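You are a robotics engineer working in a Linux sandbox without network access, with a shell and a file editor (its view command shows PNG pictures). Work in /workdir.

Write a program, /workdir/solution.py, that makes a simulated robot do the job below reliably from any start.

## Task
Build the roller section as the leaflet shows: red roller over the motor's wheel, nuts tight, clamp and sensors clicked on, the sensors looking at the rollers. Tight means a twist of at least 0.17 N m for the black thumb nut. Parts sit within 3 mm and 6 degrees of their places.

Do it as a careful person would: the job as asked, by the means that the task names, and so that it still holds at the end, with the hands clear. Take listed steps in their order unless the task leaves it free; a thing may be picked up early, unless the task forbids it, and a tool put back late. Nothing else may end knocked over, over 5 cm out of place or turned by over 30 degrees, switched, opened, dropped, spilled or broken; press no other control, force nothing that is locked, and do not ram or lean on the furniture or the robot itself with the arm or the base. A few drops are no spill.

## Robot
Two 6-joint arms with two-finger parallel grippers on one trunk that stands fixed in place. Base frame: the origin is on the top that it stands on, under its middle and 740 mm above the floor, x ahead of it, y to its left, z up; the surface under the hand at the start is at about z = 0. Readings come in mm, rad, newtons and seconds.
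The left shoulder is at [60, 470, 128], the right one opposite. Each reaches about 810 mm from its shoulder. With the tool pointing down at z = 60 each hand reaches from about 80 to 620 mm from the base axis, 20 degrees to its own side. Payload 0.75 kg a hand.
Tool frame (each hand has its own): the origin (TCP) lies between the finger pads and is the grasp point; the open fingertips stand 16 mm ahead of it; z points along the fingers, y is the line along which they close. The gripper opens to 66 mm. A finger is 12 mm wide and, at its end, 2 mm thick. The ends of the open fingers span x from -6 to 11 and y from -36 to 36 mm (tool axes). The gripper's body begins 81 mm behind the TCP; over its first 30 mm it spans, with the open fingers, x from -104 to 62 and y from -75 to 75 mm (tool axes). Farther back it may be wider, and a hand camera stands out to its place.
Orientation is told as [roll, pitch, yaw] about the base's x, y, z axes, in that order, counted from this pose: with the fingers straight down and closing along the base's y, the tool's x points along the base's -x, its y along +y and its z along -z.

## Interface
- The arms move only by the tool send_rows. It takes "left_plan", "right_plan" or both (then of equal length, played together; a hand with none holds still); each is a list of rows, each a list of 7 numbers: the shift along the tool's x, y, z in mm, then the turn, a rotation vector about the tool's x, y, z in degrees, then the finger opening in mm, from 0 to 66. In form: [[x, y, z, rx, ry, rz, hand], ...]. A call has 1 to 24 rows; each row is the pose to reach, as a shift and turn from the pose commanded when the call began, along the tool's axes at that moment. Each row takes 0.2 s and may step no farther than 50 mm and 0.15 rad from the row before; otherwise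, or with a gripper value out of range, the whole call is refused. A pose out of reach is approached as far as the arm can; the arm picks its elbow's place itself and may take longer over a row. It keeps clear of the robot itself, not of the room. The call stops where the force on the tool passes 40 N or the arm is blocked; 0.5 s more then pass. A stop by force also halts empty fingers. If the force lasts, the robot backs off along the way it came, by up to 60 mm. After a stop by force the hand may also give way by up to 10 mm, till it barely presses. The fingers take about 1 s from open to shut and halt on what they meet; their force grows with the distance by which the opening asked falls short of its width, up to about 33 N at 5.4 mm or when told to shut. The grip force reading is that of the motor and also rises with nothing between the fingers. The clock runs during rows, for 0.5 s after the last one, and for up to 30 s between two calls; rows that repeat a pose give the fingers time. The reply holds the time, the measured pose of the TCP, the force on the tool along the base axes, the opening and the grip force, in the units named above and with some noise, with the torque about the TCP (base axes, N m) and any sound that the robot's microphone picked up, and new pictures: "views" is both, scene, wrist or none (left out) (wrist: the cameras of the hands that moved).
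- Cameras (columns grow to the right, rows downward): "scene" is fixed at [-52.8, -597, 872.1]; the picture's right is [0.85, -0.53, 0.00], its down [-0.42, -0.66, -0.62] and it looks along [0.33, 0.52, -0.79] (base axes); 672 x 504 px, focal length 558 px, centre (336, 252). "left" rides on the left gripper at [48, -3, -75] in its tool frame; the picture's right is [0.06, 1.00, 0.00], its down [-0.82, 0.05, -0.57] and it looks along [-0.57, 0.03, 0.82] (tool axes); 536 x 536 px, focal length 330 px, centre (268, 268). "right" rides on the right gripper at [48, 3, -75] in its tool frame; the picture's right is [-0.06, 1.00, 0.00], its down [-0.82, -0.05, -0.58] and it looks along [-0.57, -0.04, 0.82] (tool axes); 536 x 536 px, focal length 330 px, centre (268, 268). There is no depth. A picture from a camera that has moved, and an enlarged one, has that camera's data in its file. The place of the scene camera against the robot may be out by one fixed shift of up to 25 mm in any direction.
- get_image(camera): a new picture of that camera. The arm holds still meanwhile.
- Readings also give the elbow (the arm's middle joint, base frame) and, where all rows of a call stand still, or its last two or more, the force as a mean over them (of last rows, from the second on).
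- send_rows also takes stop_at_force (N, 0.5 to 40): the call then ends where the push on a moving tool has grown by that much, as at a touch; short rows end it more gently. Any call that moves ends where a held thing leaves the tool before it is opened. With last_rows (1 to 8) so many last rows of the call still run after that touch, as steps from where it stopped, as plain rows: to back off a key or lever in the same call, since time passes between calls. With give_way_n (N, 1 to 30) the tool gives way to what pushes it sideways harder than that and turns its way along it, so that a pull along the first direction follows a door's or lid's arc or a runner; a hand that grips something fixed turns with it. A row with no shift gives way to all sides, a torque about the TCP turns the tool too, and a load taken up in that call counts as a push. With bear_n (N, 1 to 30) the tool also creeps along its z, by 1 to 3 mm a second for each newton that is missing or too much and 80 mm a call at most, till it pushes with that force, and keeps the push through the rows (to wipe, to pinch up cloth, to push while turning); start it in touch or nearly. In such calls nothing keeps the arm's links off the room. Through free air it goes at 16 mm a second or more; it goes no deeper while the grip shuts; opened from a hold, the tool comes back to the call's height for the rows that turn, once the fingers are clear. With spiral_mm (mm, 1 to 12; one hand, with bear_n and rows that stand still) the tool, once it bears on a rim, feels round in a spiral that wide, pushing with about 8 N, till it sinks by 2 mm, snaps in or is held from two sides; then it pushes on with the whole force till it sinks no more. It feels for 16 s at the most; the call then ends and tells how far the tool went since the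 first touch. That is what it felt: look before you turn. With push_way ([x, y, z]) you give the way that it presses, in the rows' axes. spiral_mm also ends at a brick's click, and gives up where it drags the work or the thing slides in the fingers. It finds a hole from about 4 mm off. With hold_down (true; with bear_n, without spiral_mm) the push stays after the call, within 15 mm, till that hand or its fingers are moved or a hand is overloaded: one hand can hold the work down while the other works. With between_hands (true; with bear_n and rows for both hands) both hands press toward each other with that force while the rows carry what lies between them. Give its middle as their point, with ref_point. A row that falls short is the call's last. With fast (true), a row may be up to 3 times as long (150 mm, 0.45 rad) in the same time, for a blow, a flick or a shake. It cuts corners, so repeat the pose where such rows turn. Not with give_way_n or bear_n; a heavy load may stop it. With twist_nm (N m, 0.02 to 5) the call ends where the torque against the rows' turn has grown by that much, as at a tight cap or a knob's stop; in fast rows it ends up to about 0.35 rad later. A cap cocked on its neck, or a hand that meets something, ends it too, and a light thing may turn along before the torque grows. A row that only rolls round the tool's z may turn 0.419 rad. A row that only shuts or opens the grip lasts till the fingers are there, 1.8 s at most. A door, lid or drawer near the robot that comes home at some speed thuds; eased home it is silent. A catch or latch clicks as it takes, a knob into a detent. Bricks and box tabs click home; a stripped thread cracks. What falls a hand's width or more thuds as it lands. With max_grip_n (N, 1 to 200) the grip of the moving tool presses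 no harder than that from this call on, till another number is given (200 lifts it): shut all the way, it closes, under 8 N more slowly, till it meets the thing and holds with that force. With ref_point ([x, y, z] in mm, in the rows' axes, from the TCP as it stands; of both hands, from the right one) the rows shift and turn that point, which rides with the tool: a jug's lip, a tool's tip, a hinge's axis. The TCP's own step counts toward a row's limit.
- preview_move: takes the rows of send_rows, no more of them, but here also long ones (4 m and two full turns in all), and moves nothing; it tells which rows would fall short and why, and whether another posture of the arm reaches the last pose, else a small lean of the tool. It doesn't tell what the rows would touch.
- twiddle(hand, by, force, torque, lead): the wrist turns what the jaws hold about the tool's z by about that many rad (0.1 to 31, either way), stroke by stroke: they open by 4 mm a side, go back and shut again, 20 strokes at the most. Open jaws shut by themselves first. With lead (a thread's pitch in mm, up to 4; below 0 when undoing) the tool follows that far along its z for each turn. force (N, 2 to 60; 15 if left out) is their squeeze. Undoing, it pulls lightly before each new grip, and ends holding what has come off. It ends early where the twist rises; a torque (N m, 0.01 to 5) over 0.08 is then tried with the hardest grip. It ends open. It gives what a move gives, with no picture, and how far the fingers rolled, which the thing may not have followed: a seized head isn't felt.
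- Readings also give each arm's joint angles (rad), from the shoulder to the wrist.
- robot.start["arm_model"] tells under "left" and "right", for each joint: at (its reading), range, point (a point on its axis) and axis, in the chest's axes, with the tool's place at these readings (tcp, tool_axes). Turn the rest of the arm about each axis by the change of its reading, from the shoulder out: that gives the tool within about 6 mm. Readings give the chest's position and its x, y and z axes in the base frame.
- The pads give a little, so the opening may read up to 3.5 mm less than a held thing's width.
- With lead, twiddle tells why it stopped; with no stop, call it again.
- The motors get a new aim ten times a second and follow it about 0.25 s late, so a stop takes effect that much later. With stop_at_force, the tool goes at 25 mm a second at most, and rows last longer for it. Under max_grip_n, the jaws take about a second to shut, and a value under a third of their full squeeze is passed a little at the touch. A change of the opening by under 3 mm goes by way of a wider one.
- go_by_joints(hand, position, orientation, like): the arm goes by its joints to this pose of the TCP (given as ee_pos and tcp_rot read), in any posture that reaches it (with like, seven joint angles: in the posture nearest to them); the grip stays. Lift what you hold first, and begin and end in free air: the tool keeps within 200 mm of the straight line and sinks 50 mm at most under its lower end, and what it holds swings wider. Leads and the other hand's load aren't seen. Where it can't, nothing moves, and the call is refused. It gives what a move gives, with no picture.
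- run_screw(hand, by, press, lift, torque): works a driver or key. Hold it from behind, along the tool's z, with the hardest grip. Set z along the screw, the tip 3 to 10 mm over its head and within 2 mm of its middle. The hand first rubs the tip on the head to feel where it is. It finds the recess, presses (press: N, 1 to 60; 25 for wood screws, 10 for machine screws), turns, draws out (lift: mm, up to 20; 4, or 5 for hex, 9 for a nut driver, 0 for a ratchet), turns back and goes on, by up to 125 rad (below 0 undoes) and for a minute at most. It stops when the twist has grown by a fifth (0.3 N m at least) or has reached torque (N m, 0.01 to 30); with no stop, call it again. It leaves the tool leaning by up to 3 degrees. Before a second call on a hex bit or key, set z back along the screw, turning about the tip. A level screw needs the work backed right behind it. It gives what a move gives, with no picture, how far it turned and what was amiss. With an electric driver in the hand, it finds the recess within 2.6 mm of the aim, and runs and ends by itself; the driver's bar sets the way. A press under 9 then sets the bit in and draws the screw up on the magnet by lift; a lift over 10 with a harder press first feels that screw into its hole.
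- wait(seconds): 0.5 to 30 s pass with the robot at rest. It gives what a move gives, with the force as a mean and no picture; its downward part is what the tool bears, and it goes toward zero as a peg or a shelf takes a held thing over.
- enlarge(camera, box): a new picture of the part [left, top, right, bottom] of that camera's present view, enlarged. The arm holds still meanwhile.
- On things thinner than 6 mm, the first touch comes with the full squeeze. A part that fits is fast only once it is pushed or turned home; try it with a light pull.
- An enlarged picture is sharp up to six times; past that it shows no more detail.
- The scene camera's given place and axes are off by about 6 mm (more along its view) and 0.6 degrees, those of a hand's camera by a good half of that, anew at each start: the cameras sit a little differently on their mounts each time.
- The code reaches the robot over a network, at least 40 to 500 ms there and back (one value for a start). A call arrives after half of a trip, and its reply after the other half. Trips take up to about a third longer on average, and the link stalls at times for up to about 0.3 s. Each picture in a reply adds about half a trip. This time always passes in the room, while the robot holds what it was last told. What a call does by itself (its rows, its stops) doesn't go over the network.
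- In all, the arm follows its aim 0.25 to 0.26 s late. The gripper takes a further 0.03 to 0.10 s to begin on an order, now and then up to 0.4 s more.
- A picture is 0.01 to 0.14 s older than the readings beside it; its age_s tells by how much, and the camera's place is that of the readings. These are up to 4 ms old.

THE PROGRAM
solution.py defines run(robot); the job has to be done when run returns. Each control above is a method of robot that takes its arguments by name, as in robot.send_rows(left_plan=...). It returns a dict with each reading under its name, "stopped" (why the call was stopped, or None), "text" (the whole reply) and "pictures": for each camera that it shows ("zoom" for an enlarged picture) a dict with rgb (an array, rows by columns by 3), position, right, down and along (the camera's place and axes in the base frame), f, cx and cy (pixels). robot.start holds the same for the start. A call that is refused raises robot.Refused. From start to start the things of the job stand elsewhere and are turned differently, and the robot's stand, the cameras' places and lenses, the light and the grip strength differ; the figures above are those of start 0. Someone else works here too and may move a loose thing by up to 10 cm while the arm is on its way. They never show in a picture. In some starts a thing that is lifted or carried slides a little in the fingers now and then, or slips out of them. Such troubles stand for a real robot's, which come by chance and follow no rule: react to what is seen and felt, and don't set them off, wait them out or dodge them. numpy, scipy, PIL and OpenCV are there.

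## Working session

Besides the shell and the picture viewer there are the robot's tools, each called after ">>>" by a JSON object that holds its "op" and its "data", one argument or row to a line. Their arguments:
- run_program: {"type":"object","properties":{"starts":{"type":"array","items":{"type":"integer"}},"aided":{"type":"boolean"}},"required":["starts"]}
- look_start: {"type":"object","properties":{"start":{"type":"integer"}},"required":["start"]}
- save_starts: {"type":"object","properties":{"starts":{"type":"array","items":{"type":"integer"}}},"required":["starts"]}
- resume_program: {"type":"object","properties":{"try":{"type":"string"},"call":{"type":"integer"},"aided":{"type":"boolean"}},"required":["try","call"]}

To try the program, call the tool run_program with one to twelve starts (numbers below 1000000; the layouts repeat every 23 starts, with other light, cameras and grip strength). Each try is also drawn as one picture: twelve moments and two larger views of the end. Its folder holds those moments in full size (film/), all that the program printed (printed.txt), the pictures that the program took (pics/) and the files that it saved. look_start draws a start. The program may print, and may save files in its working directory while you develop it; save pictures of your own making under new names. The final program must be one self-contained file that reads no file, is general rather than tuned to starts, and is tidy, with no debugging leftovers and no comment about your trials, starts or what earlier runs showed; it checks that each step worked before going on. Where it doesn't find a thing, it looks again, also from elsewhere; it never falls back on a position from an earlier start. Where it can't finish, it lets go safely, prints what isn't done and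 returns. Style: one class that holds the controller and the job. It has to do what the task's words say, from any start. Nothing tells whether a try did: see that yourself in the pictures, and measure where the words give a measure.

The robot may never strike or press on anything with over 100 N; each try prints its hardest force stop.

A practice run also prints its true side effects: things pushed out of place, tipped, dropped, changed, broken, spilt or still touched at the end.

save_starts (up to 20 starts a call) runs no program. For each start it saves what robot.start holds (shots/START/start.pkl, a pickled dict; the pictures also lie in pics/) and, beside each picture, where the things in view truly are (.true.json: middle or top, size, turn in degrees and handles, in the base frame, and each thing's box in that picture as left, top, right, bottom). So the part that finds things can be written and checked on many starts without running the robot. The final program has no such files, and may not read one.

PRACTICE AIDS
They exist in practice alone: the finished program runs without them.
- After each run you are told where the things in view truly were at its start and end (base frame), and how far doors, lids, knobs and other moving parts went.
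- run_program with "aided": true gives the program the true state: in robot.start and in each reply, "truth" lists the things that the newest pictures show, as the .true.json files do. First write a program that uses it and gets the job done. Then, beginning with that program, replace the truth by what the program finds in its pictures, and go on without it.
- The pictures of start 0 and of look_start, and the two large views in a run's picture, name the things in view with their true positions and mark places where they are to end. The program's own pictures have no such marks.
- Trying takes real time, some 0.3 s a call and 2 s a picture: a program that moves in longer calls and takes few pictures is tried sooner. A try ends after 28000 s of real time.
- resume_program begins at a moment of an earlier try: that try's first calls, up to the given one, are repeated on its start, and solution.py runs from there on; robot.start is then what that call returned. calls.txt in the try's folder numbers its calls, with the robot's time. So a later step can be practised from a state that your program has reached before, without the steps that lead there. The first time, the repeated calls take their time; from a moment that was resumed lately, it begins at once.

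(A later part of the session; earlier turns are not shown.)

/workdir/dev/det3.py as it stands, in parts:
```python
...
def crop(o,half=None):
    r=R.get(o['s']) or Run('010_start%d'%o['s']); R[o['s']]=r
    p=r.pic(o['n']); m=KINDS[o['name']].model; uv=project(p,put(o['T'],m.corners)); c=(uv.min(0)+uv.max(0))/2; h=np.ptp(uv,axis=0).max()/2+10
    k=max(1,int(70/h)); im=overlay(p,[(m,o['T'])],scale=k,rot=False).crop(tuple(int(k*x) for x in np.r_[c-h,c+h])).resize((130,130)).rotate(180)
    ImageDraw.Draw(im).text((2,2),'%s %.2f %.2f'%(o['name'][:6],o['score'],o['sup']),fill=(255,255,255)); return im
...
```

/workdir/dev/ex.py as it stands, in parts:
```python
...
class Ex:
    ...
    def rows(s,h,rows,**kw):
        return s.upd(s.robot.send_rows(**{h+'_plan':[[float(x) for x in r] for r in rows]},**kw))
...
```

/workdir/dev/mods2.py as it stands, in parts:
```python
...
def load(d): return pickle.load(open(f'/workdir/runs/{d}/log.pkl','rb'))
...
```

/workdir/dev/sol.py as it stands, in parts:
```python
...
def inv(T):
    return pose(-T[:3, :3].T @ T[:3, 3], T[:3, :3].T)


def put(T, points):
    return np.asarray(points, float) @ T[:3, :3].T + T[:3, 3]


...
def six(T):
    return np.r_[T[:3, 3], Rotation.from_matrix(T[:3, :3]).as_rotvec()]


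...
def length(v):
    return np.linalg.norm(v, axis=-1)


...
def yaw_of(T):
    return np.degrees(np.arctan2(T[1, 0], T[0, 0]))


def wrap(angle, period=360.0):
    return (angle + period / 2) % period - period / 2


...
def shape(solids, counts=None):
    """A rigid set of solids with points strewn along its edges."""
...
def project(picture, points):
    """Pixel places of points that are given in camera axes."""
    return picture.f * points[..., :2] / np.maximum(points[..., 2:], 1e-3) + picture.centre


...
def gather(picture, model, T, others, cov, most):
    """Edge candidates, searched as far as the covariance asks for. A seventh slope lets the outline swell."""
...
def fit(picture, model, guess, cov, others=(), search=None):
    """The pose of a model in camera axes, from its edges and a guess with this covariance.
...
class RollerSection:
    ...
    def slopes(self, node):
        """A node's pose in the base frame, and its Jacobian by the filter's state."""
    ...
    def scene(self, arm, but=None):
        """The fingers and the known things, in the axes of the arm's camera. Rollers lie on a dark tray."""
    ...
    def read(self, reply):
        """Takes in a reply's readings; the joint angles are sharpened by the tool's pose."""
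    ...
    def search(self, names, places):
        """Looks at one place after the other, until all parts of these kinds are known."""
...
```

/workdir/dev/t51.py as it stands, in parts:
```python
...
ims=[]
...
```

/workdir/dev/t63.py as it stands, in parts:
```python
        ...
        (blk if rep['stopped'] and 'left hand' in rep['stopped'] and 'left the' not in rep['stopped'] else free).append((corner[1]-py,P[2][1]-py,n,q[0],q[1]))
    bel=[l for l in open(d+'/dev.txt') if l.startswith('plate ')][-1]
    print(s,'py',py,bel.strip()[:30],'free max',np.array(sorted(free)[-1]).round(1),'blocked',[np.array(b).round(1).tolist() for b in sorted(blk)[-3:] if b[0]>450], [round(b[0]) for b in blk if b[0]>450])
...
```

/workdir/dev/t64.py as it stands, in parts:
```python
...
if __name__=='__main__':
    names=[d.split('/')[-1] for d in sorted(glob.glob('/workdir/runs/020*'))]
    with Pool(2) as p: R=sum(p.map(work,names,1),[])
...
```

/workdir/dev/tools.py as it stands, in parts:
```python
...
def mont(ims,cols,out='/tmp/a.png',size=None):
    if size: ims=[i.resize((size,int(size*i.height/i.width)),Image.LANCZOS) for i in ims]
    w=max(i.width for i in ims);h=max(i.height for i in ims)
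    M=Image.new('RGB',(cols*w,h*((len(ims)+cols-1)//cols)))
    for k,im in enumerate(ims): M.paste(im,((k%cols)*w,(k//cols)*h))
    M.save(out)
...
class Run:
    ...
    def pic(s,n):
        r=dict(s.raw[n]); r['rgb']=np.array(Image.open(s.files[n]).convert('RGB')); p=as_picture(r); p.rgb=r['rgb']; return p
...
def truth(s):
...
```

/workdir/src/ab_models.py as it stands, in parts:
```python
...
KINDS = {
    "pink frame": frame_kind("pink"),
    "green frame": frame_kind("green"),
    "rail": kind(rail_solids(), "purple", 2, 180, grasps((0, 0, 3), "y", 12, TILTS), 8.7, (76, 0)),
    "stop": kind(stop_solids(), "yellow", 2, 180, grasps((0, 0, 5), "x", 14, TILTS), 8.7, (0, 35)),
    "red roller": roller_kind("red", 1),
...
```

```bash
cd /workdir/dev; cat > t65.py <<'E'
from tools import *
R=pickle.load(open(sys.argv[1],'rb'))
P=lambda v:'n%4d '%len(v)+(' '.join('%.2f'%x for x in np.percentile(v,[0,2,10,50,90,100])) if len(v) else '')
for name in KINDS:
    A=[r for r in R if r['name']==name]
    true=[r for r in A if not r['held'] and length(r['err'][:2])<11 and abs(r['err'][3])<6 and abs(r['err'][2])<3]
    false=[r for r in A if not r['held'] and (length(r['err'][:2])>13 or abs(r['err'][3])>10) and not r['taken'] and r['n']<90]
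    held=[r for r in A if r['held'] and r['taken']]
    print(name)
    for lab,G in (('true far',[r for r in true if r['z']>230]),('true near',[r for r in true if r['z']<=230]),('false',false),('held',held)):
        print('   %-9s old %s | sup %s | weak %s'%(lab,P([r['old'] for r in G]),P([r['sup'] for r in G])[5:],P([r['weak'] for r in G])[5:]))
print([ (r['n'],r['held'],round(r['old'],2),round(r['sup'],2),round(r['weak'],2),r['moved'][:3].round(1).tolist()) for r in R if r['run']==36 and r['name']=='rail'][:30])
E
python t65.py /tmp/r1.pkl | sed 's/np.float64//g'
```

```text
pink frame
   true far  old n  11 0.87 0.87 0.87 0.91 0.95 0.95 | sup  0.87 0.87 0.87 0.90 0.94 0.95 | weak  0.67 0.67 0.70 0.78 0.87 0.91
   true near old n  10 0.89 0.90 0.91 0.95 0.96 0.96 | sup  0.89 0.90 0.91 0.95 0.96 0.96 | weak  0.36 0.37 0.40 0.82 0.89 0.92
   false     old n   0  | sup   | weak  
   held      old n  31 0.82 0.82 0.86 0.92 0.94 0.97 | sup  0.82 0.83 0.86 0.92 0.94 0.97 | weak  0.68 0.69 0.71 0.75 0.83 0.96
green frame
   true far  old n  12 0.73 0.77 0.90 0.95 0.97 0.97 | sup  0.90 0.90 0.93 0.95 0.97 0.97 | weak  0.74 0.76 0.82 0.90 0.95 0.98
   true near old n  13 0.94 0.94 0.95 0.96 0.97 0.97 | sup  0.94 0.94 0.94 0.96 0.97 0.97 | weak  0.72 0.74 0.79 0.91 0.98 0.98
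   false     old n   0  | sup   | weak  
   held      old n  22 0.87 0.88 0.91 0.93 0.95 0.96 | sup  0.87 0.88 0.91 0.93 0.95 0.96 | weak  0.63 0.63 0.70 0.79 0.90 0.94
rail
   true far  old n  26 0.42 0.48 0.70 0.90 0.94 0.96 | sup  0.55 0.55 0.72 0.91 0.94 0.96 | weak  0.51 0.53 0.57 0.73 0.87 0.91
   true near old n  29 0.80 0.85 0.90 0.96 0.98 0.98 | sup  0.80 0.85 0.92 0.96 0.98 0.98 | weak  0.56 0.59 0.71 0.83 0.95 0.99
   false     old n   4 0.17 0.17 0.20 0.31 0.74 0.92 | sup  0.18 0.18 0.21 0.30 0.73 0.91 | weak  0.07 0.07 0.09 0.18 0.31 0.35
   held      old n 120 0.74 0.80 0.85 0.89 0.98 0.98 | sup  0.74 0.79 0.85 0.89 0.98 0.98 | weak  0.12 0.13 0.15 0.20 0.99 1.00
stop
   true far  old n  22 0.51 0.58 0.67 0.76 0.81 0.83 | sup  0.51 0.58 0.70 0.76 0.81 0.83 | weak  0.36 0.36 0.39 0.51 0.58 0.65
   true near old n  44 0.56 0.65 0.80 0.86 0.90 0.91 | sup  0.56 0.65 0.80 0.86 0.90 0.91 | weak  0.25 0.27 0.43 0.63 0.74 0.78
   false     old n   2 0.61 0.61 0.63 0.69 0.76 0.77 | sup  0.53 0.54 0.56 0.65 0.75 0.77 | weak  0.52 0.52 0.53 0.54 0.56 0.56
   held      old n  56 0.41 0.45 0.51 0.83 0.90 0.91 | sup  0.41 0.45 0.51 0.83 0.90 0.91 | weak  0.33 0.34 0.43 0.65 0.79 0.82
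red roller
   true far  old n   8 0.76 0.76 0.76 0.78 0.84 0.86 | sup  0.74 0.75 0.76 0.78 0.84 0.86 | weak  0.69 0.70 0.73 0.77 0.81 0.85
   true near old n  29 0.73 0.73 0.79 0.89 0.93 0.94 | sup  0.73 0.73 0.79 0.89 0.93 0.94 | weak  0.51 0.57 0.71 0.86 0.93 0.97
   false     old n   8 0.18 0.19 0.21 0.36 0.57 0.77 | sup  0.19 0.19 0.21 0.29 0.54 0.77 | weak  0.12 0.12 0.13 0.25 0.57 0.79
   held      old n  32 0.75 0.81 0.87 0.91 0.94 0.95 | sup  0.75 0.78 0.85 0.90 0.93 0.94 | weak  0.78 0.80 0.86 0.89 0.93 0.96
clamp
   true far  old n  11 0.78 0.78 0.81 0.91 0.93 0.94 | sup  0.78 0.79 0.81 0.91 0.93 0.94 | weak  0.83 0.83 0.84 0.98 0.99 0.99
   true near old n   9 0.90 0.91 0.94 0.96 0.97 0.97 | sup  0.90 0.91 0.94 0.96 0.97 0.97 | weak  0.94 0.94 0.97 1.00 1.00 1.00
   false     old n  17 0.17 0.18 0.19 0.27 0.41 0.89 | sup  0.15 0.16 0.19 0.28 0.41 0.89 | weak  0.06 0.06 0.08 0.22 0.35 0.99
   held      old n  21 0.87 0.87 0.89 0.94 0.96 0.96 | sup  0.88 0.88 0.89 0.94 0.96 0.96 | weak  0.71 0.72 0.77 0.99 1.00 1.00
sensor
   true far  old n   0  | sup   | weak  
   true near old n   0  | sup   | weak  
   false     old n  23 0.67 0.67 0.72 0.78 0.86 0.87 | sup  0.68 0.68 0.72 0.78 0.86 0.87 | weak  0.65 0.65 0.72 0.81 0.89 0.90
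   held      old n  53 0.68 0.72 0.80 0.85 0.90 0.91 | sup  0.68 0.72 0.80 0.85 0.90 0.91 | weak  0.67 0.73 0.77 0.82 0.88 0.92
motor
   true far  old n  12 0.84 0.84 0.84 0.87 0.90 0.92 | sup  0.83 0.83 0.85 0.89 0.91 0.93 | weak  0.78 0.79 0.83 0.92 0.95 0.96
   true near old n  37 0.33 0.36 0.41 0.80 0.88 0.94 | sup  0.34 0.36 0.40 0.84 0.95 0.97 | weak  0.25 0.27 0.35 0.83 0.96 0.99
   false     old n  18 0.19 0.19 0.22 0.32 0.76 0.85 | sup  0.14 0.18 0.27 0.35 0.91 0.94 | weak  0.04 0.04 0.05 0.13 0.92 0.92
   held      old n 119 0.62 0.71 0.73 0.78 0.88 0.91 | sup  0.33 0.49 0.62 0.73 0.82 0.94 | weak  0.32 0.45 0.59 0.72 0.81 0.95
steel roller
   true far  old n 350 0.18 0.23 0.27 0.41 0.75 0.93 | sup  0.07 0.09 0.12 0.35 0.72 0.89 | weak  0.02 0.04 0.09 0.34 0.75 0.94
   true near old n 105 0.26 0.32 0.48 0.71 0.88 0.93 | sup  0.11 0.22 0.50 0.70 0.83 0.91 | weak  0.01 0.17 0.42 0.64 0.80 0.94
   false     old n 100 0.15 0.16 0.20 0.32 0.44 0.63 | sup  0.06 0.10 0.14 0.23 0.36 0.51 | weak  0.01 0.03 0.09 0.20 0.39 0.53
   held      old n  93 0.31 0.39 0.58 0.75 0.86 0.92 | sup  0.23 0.33 0.41 0.76 0.86 0.91 | weak  0.17 0.22 0.37 0.75 0.88 0.95
nut
   true far  old n  11 0.72 0.72 0.75 0.83 0.88 0.88 | sup  0.72 0.73 0.75 0.83 0.88 0.88 | weak  0.82 0.82 0.83 0.93 0.99 0.99
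   true near old n   3 0.74 0.74 0.74 0.74 0.78 0.79 | sup  0.74 0.74 0.74 0.74 0.78 0.79 | weak  0.81 0.81 0.81 0.82 0.83 0.83
   false     old n  30 0.75 0.77 0.79 0.85 0.88 0.89 | sup  0.74 0.77 0.79 0.85 0.88 0.89 | weak  0.80 0.85 0.89 0.96 0.99 0.99
   held      old n  78 0.62 0.66 0.68 0.74 0.90 0.94 | sup  0.62 0.66 0.68 0.74 0.90 0.94 | weak  0.65 0.67 0.70 0.76 0.95 0.99
[(48, False, (0.92), (0.91), (0.35), [-0.1, 0.0, -0.0]), (59, False, (0.93), (0.93), (0.76), [-0.0, 0.0, -0.0]), (1237, True, (0.98), (0.98), (1.0), [-0.0, -0.0, 0.0]), (1239, True, (0.98), (0.98), (1.0), [0.0, 0.0, -0.0]), (1257, True, (0.97), (0.97), (0.99), [-0.0, 0.0, 0.0]), (1261, True, (0.98), (0.98), (1.0), [0.0, -0.0, -0.0]), (1261, True, (0.98), (0.98), (1.0), [0.0, -0.0, -0.0]), (1268, False, (0.9), (0.97), (0.83), [-22.9, 0.0, -0.0]), (1270, False, (0.91), (0.91), (0.15), [-0.0, -0.0, 0.0]), (1277, True, (0.88), (0.88), (0.13), [0.0, 0.0, -0.0]), (1294, True, (0.86), (0.86), (0.13), [0.0, -0.0, -0.0]), (1297, True, (0.88), (0.88), (0.13), [0.0, 0.0, -0.0]), (1297, True, (0.88), (0.88), (0.13), [-0.0, -0.0, 0.0]), (1303, True, (0.89), (0.88), (0.13), [-0.0, -0.0, 0.0]), (1314, True, (0.88), (0.88), (0.13), [-0.0, 0.0, -0.0]), (1314, True, (0.88), (0.88), (0.13), [-0.0, -0.0, -0.0]), (1319, True, (0.87), (0.87), (0.14), [-0.0, -0.0, 0.0]), (1323, True, (0.86), (0.87), (0.13), [0.0, 0.0, -0.0]), (1325, True, (0.88), (0.88), (0.13), [-0.0, 0.0, 0.0]), (1340, True, (0.85), (0.85), (0.12), [0.0, 0.0, -0.0]), (1342, True, (0.89), (0.89), (0.13), [-0.0, 0.0, 0.0]), (1353, True, (0.88), (0.88), (0.14), [-0.0, 0.0, -0.0]), (1371, True, (0.91), (0.91), (0.17), [-0.0, -0.0, 0.0]), (1371, True, (0.9), (0.9), (0.16), [-0.1, -0.0, 0.0]), (1375, True, (0.9), (0.9), (0.16), [0.0, 0.0, -0.0]), (1389,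 True, (0.88), (0.88), (0.17), [0.0, -0.0, -0.0]), (1396, True, (0.9), (0.9), (0.16), [0.0, -0.0, -0.0]), (1396, True, (0.9), (0.9), (0.16), [-0.0, -0.0, 0.0]), (1400, True, (0.9), (0.9), (0.16), [-0.0, -0.0, 0.0]), (1410, True, (0.89), (0.89), (0.15), [-0.0, 0.0, -0.0])]
```

```bash
cd /workdir/dev; cat > t66.py <<'E'
from tools import *
import sol
from t64 import scene
def detail(r,m,S=None,guess=None,sc=6,half=48,model=None):
    p=r.pic(m['n'][0]); k=KINDS[m['name']]; oth=scene(m); model=model or k.model
    f=sol.fit(p,model,m['guess'] if guess is None else guess,m['S'] if S is None else S,oth)
    e=gather(p,model,f.T,oth,block_diag(f.cov,0.1),6)
    c=project(p,f.T[:3,3]); x0,y0=(c-half).astype(int)
    im=Image.fromarray(p.rgb).crop((x0,y0,x0+2*half,y0+2*half)).resize((2*half*sc,)*2,Image.BICUBIC); d=ImageDraw.Draw(im)
    off=e.offset-f.swell*e.slopes[:,6:7]
    tot=(e.quality*np.exp(-0.5*(off/e.blur[:,None])**2)).sum(1)
    for (u,v),t,s in zip((e.uv-(x0,y0))*sc,tot,e.sure):
        d.ellipse([u-2,v-2,u+2,v+2],fill=(0,255,0) if t>0.2 else (255,160,0) if t>0.08 else (255,0,0) if s>0.5 else (0,0,255))
    d.text((3,3),'%s %d sup %.2f sw %.1f z %.1f'%(r.dir[-2:],m['n'][0],f.support,f.swell,(m['camera']@f.T)[2,3]),fill=(255,255,0)); return im
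if __name__=='__main__':
    R=pickle.load(open('/tmp/r1.pkl','rb'))
    A=[r for r in R if r['name']=='steel roller' and not r['held'] and length(r['err'][:2])<7 and abs(r['err'][3])<3 and abs(r['err'][2])<2 and r['z']>230 and r['sup']<0.55]
    print(len(A)); rng=np.random.default_rng(int(sys.argv[1])); ims=[]
    for a in rng.choice(A,8,replace=False):
        r=Run('020_start%d'%a['run']); ims.append(detail(r,r.meas[a['i']],sc=4))
    mont(ims,4)
E
python t66.py 0
```

```text
83
```

View /tmp/a.png

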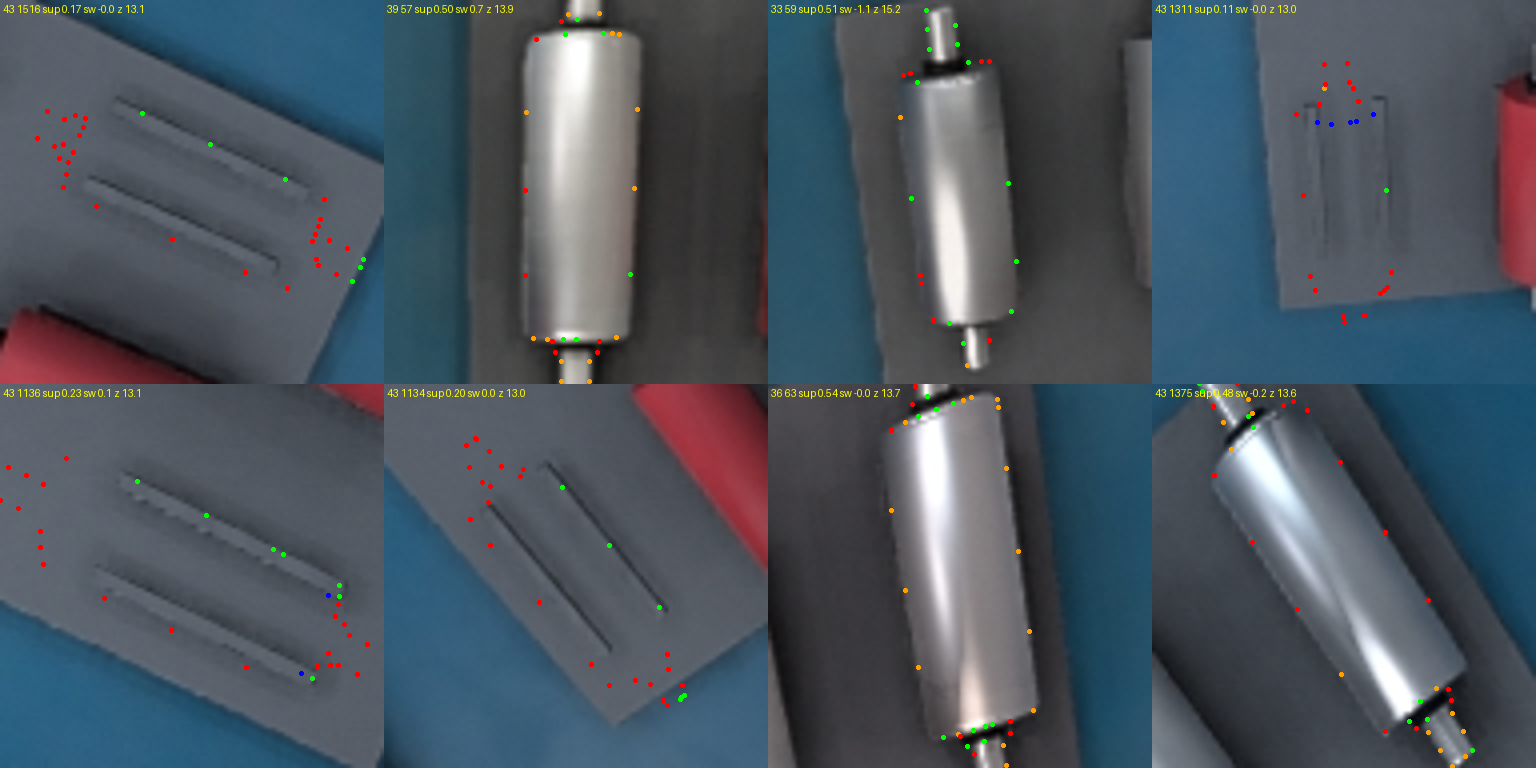

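```bash
cd /workdir/dev; cat > t67.py <<'E'
from tools import *
import sol,re
from t64 import scene
from multiprocessing import Pool
def cases(name):
    r=Run(name); s=int(name.split('start')[1]); tr=[T for a,T in truth(s) if a=='steel roller']
    first=int(re.search(r'==== step 8 .* call (\d+)',open(r.dir+'/dev.txt').read())[1]); out=[]; rng=np.random.default_rng(0)
    for i,m in enumerate(r.meas):
        if m['name']!='steel roller': continue
        me=[t for t in m['things'] if t[3]][0]
        if me[2]: lab='seated' if m['taken'] else None
        elif m['held']=='steel roller': lab='held' if m['taken'] and rng.random()<0.3 else None
        elif m['taken']: lab='near' if rng.random()<0.5 else None
        elif m['n'][0]<first:
            W=m['camera']@m['T']; G=m['camera']@m['guess']
            e=min((put(inv(T),G[:3,3]) for T in tr),key=length); dy=abs(wrap(yaw_of(G)-yaw_of(tr[0]),180))
            lab=('far' if abs(G[2,3]-15)<1 else 'far11') if length(e[:2])<9 and dy<10 else 'false' if length(e[:2])>20 else None
        else: lab=None
        if lab: out.append((lab,m))
    return r,out
def work(a):
    name,var=a; r,C=cases(name); out=[]; pics={}
    for k,v in var.items(): setattr(sol,k,v)
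    for lab,m in C:
        n=m['n'][0]
        if n not in pics: pics={n:r.pic(n)}
        f=sol.fit(pics[n],sol.KINDS['steel roller'].model if 'MODEL' not in var else sol.shape(eval(var['MODEL'])),m['guess'],m['S'],scene(m))
        out.append((lab,f.support,length(six(inv(m['T'])@f.T)[:3]),f.swell))
    return out
def trial(var):
    names=[d.split('/')[-1] for d in sorted(glob.glob('/workdir/runs/020*'))]
    with Pool(2) as p: R=sum(p.map(work,[(n,var) for n in names],1),[])
    print(var)
    for lab in ('far','far11','false','near','held','seated'):
        v=np.array([r[1:] for r in R if r[0]==lab]); print('  %-7s n%4d'%(lab,len(v)),np.percentile(v[:,0],[0,2,10,25,50,90,98,100]),'moved',np.percentile(v[:,1],[50,90]),'swell',v[:,2].mean().round(2))
if __name__=='__main__':
    for v in sys.argv[1:]: trial(eval(v))
E
python t67.py "dict(MIRROR=2)" "dict(MIRROR=0.5)" "dict(MIRROR=1)"
```

```text
{'MIRROR': 2}
  far     n  19 [0.64 0.66 0.7  0.75 0.81 0.89 0.91 0.91] moved [0. 0.] swell -0.49
  far11   n  72 [0.27 0.28 0.36 0.44 0.55 0.81 0.89 0.93] moved [0.   0.01] swell 0.01
  false   n 355 [0.   0.   0.01 0.04 0.17 0.41 0.47 0.63] moved [0.01 0.16] swell 0.01
  near    n 144 [0.48 0.52 0.6  0.63 0.77 0.87 0.92 0.94] moved [0. 0.] swell -0.52
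  held    n  63 [0.27 0.31 0.38 0.59 0.71 0.83 0.87 0.87] moved [0.   0.04] swell -0.21
  seated  n  52 [0.55 0.61 0.66 0.69 0.72 0.82 0.83 0.84] moved [0.   0.01] swell 0.06
{'MIRROR': 0.5}
  far     n  19 [0.51 0.55 0.64 0.73 0.79 0.83 0.85 0.85] moved [0.1  0.34] swell -0.8
  far11   n  72 [0.3  0.31 0.38 0.41 0.52 0.76 0.85 0.89] moved [0.1  4.31] swell -0.13
  false   n 355 [0.   0.   0.01 0.04 0.14 0.3  0.4  0.51] moved [1.75 6.78] swell 0.04
  near    n 144 [0.51 0.53 0.59 0.66 0.72 0.84 0.88 0.91] moved [0.07 0.21] swell -0.98
  held    n  63 [0.34 0.38 0.5  0.59 0.73 0.85 0.88 0.91] moved [0.04 0.1 ] swell -0.64
  seated  n  52 [0.53 0.55 0.58 0.61 0.68 0.75 0.82 0.83] moved [0.11 0.32] swell -0.41
{'MIRROR': 1}
  far     n  19 [0.6  0.61 0.67 0.73 0.8  0.86 0.87 0.88] moved [0.04 0.13] swell -0.67
  far11   n  72 [0.26 0.3  0.36 0.44 0.51 0.79 0.86 0.9 ] moved [0.06 0.55] swell -0.09
  false   n 355 [0.   0.   0.01 0.05 0.14 0.34 0.43 0.49] moved [0.91 5.05] swell 0.03
  near    n 144 [0.49 0.52 0.6  0.65 0.74 0.85 0.9  0.92] moved [0.03 0.11] swell -0.77
  held    n  63 [0.3  0.35 0.45 0.57 0.72 0.83 0.87 0.89] moved [0.02 0.07] swell -0.46
  seated  n  52 [0.52 0.56 0.62 0.65 0.69 0.78 0.81 0.82] moved [0.07 0.22] swell -0.12
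```

```bash
cd /workdir/dev; grep -h "!!!" ../runs/020*/dev.txt | cut -c1-110 | sed 's/row [0-9]*/row/' | sort | uniq -c | sort -rn; cat > t68.py <<'E'
from t66 import *
import sol; sol.MIRROR=1
name=sys.argv[1]; rows=[]
for d in sorted(glob.glob('/workdir/runs/020*')):
    r=Run(d.split('/')[-1])
    for m in r.meas:
        if m['name']==name and m['held']==name and m['taken']: rows.append((m['support'],r,m))
rows.sort(key=lambda x:x[0]); print([(round(a,2),r.dir[-2:],m['n'][0]) for a,r,m in rows[:30]])
pick=[];seen={}
for a,r,m in rows:
    if abs(seen.get(r.dir,-99)-m['n'][0])>60: pick.append((r,m)); seen[r.dir]=m['n'][0]
mont([detail(r,m,sc=1,half=200) for r,m in pick[:8]],4)
E
python t68.py "steel roller" | sed 's/np.float64//g'
```

```text
     33   !!! mount RuntimeError the left arm didn't get there: stopped in row (left hand): the arm was blocked (upp
     15   !!! mount RuntimeError the motor doesn't go onto its seat
     10   !!! mount RuntimeError the right arm didn't get there: stopped in row (right hand): the force on the tool 
     10   !!! mount RuntimeError no steel roller is found
      5   !!! mount RuntimeError the right arm didn't get there: out of reach
      5   !!! mount RuntimeError the rail doesn't go onto its seat
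      3   !!! mount RuntimeError the right arm didn't get there: stopped in row (right hand): the force on the tool
      3   !!! mount RuntimeError the left arm didn't get there: stopped in row (left hand): the held thing left the
      3   !!! mount RuntimeError the left arm didn't get there: stopped in row (left hand): the arm was blocked (up
      2   !!! mount RuntimeError the stop can't be picked up
      2   !!! mount RuntimeError the left arm didn't get there: stopped in row (left hand): the held thing left the 
      2   !!! mount RuntimeError the left arm didn't get there: stopped in row (left hand): the force on the tool pa
      1   !!! mount RuntimeError the steel roller can't be picked up
      1   !!! mount RuntimeError the nut has slid too far in the fingers
      1   !!! mount RuntimeError the left arm didn't get there: stopped in row (left hand): the force on the tool p
[((0.3), '40', 2163), ((0.3), '40', 2163), ((0.3), '40', 2130), ((0.31), '40', 2130), ((0.31), '40', 2130), ((0.31), '40', 2147), ((0.32), '40', 2147), ((0.32), '40', 2147), ((0.38), '40', 2093), ((0.39), '40', 2093), ((0.39), '40', 2093), ((0.4), '40', 2010), ((0.4), '40', 2010), ((0.41), '40', 2010), ((0.41), '40', 2057), ((0.41), '40', 2057), ((0.41), '40', 2057), ((0.41), '40', 2077), ((0.41), '40', 2077), ((0.41), '40', 2077), ((0.48), '35', 1971), ((0.51), '32', 2030), ((0.52), '32', 2016), ((0.52), '32', 2016), ((0.53), '32', 1933), ((0.55), '32', 1933), ((0.56), '32', 1979), ((0.56), '32', 1979), ((0.57), '39', 1037), ((0.57), '31', 1160)]
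```

View /tmp/a.png

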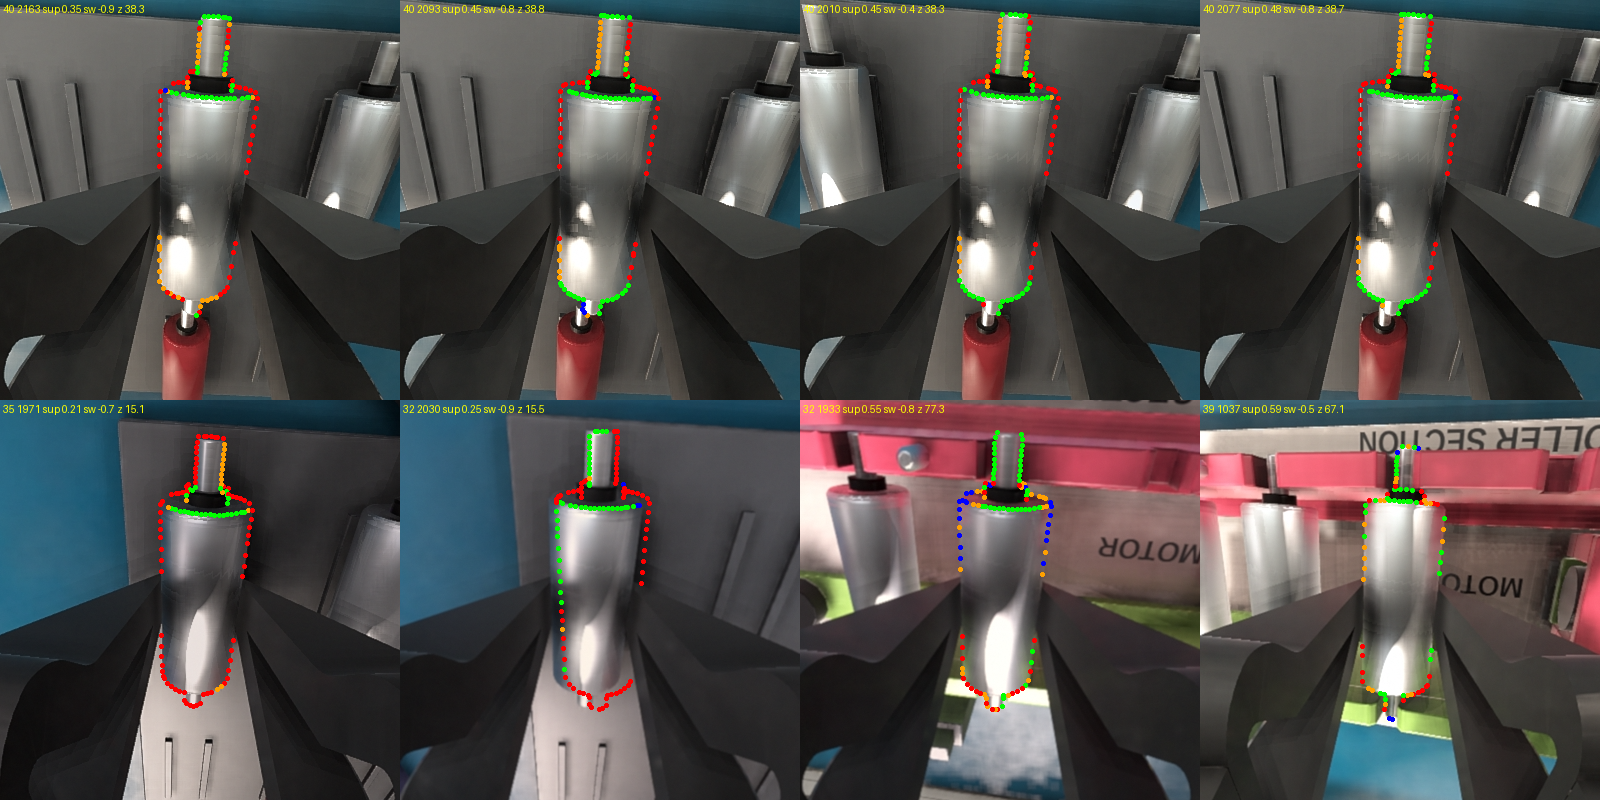

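```bash
cd /workdir/dev; cat > t69.py <<'E'
from t66 import *
import sol; sol.MIRROR=1
R=pickle.load(open('/tmp/r1.pkl','rb')); ims=[]
for name,held,k in (('stop',False,3),('stop',True,3),('pink frame',False,2)):
    A=sorted([r for r in R if r['name']==name and r['held']==held and r['taken'] and r['z']<230],key=lambda r:r['weak']); seen=set(); c=0
    for a in A:
        if a['run'] in seen: continue
        seen.add(a['run']); r=Run('020_start%d'%a['run']); ims.append(detail(r,r.meas[a['i']],sc=1,half=200)); c+=1
        if c==k: break
mont(ims,4)
E
python t69.py; cat ba.py t51.py
```

```text
"""bundle adjustment of a part's dimensions from pictures in which it sits on the plate"""
from tools import *
def mounted_views(runs,name,maxd=260,per_run=12,cond=lambda m,P:True):
    out=[]
    for rn in runs:
        r=Run(rn); got=[]; seen=set()
        for m in r.meas:
            if m['name']=='plate' and m['taken'] and m['support']>0.8 and m['n'][0] not in seen and m['n'][0] in r.files:
                seen.add(m['n'][0])
                for k,(a,T,mo,me) in enumerate(m['things']):
                    if a==name and mo:
                        P=inv(m['plate'])@T; C=m['T']@P
                        if C[2,3]<maxd and cond(m,P):
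                            view=m['T']@inv(m['plate'])
                            oth=[(fingers(round(m['width']*2)/2),inv(m['mount'])),(PLATE.model,m['T'])]+[(KINDS[b].model,view@U) for j,(b,U,_,_) in enumerate(m['things']) if j!=k]
                            got.append(Bag(run=r,rn=rn,n=m['n'][0],plate=m['T'],P=P,oth=oth,key=(rn,tuple((P[:2,3]/15).round()))))
        keep=[]
        for g in got:
            if all(length(between(g.plate,h.plate)*[1,1,1,150,150,150])>12 or g.key!=h.key for h in keep):
                g.pic=r.pic(g.n)
                if len(visible_edges(g.pic,KINDS[name].model,g.plate@g.P,g.oth).uv)>25: keep.append(g)
        out+=keep[:per_run]
    return out
def adjust(views,build,p0,sd,z,rounds=5,verbose=True,freez=False):
    names=list(p0); p=np.array([p0[k] for k in names],float); prior=p.copy()
    keys=sorted({v.key for v in views}); poses={}
    for v in views: poses.setdefault(v.key,flat(*v.P[:2,3],z,yaw_of(v.P)))
    for it in range(rounds):
        M=shape(build(Bag(**dict(zip(names,p))))); Ms=[]
        for j in range(len(p)):
            q=p.copy(); q[j]+=0.02; Ms.append(shape(build(Bag(**dict(zip(names,q)))),M.counts))
        N=len(p)+3*len(keys); A=np.zeros((N,N)); b=np.zeros(N); res=[]
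        for v in views:
            T=v.plate@poses[v.key]; e=visible_edges(v.pic,M,T,v.oth,4)
            if len(e.uv)<5: continue
            find_edges(v.pic,e,5); eye=inv(T)[:3,3]
            def at(Mk,Tk):
                rows=outline_rows(Mk,eye)
                if len(rows)!=n0: return None
                return ((project(v.pic,put(Tk,rounded(rows[e.index],eye)))-e.uv)*e.across).sum(1)
            n0=len(outline_rows(M,eye)); J=np.zeros((len(e.uv),N)); base=at(M,T)
            for j,Mk in enumerate(Ms):
                d=at(Mk,T)
                if d is not None: J[:,j]=np.clip((d-base)/0.02,-8,8)
            o=len(p)+3*keys.index(v.key)
            for j,D in enumerate((flat(.01,0),flat(0,.01),flat(0,0,0,.01))): J[:,o+j]=(at(M,T@D)-base)/0.01
            tol=[2.0,1.5,1.0,0.8,0.8,0.8,0.8,0.8][it]
            bel=e.quality*np.exp(-0.5*(e.offset/tol)**2); tot=bel.sum(1); miss=(bel*e.offset).sum(1)/(tot+1e-9)
            w=tot/(tot+0.15)/tol**2*min(1,60/len(tot))
            A+=(J*w[:,None]).T@J; b+=J.T@(w*miss); res.append((np.clip(tot/.25,0,1)*e.sure).sum()/(e.sure.sum()+3))
        A[np.arange(len(p)),np.arange(len(p))]+=1/sd**2; b[:len(p)]+=(prior-p)/sd**2
        A[np.arange(len(p),N),np.arange(len(p),N)]+=1.0
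        d=np.linalg.solve(A,b); p+=d[:len(p)]*(1.3 if it<rounds-1 else 1)
        for k,key in enumerate(keys): poses[key]=poses[key]@flat(*d[len(p)+3*k:][:2],0,d[len(p)+3*k+2])
        if verbose: print(it,'sup %.3f'%np.mean(res),' '.join('%s=%.2f'%kv for kv in zip(names,p)),flush=True)
    print('sd',' '.join('%s=%.2f'%kv for kv in zip(names,np.sqrt(np.diag(np.linalg.inv(A))))))
    return dict(zip(names,p)),poses
RUNS=[os.path.basename(d) for d in sorted(glob.glob('/workdir/runs/020_*'))]
from ba import *
V=mounted_views(RUNS,'motor',per_run=8); print(len(V))
def build(p):
    return [box("green", -42, 42, -p.bw, p.bw, 0, p.bh, 0.7), box("gear", p.g0, p.g1, -p.gw, p.gw, p.bh, p.gh, 1.5),
            rod("steel", (p.g1, 0, p.cz), (p.c1, 0, p.cz), p.cr), rod("cap", (p.c1, 0, p.cz), (p.c2, 0, p.cz), p.kr, 1.0),
            rod("black", (p.wx, p.w0, p.wz), (p.wx, p.w1, p.wz), p.wr, 0.7),
            rod("pink", (p.wx, p.w1-.1, p.wz), (p.wx, p.w1+.1, p.wz), 9)]
p0=dict(bw=13,bh=5,g0=-40,g1=4,gw=12.2,gh=33,cz=17.5,c1=36,cr=12,c2=41,kr=12,wx=-19,w0=14.4,w1=21.5,wz=23.5,wr=16.8)
p,poses=adjust(V,build,p0,1.0,0.0,6)
for k,T in poses.items(): print(k[0],six(T)[:2],yaw_of(T))
ims=[]
M=shape(build(Bag(**p)))
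for v in V[0:2]+V[8:10]:
    T=v.plate@poses[v.key]; im=overlay(v.pic,[(M,T)],v.oth,5,False); uv=project(v.pic,put(T,(-5,5,25)))*5
    ims.append(im.crop([int(x) for x in (uv[0]-400,uv[1]-300,uv[0]+400,uv[1]+300)]).rotate(180))
mont(ims,2)
```

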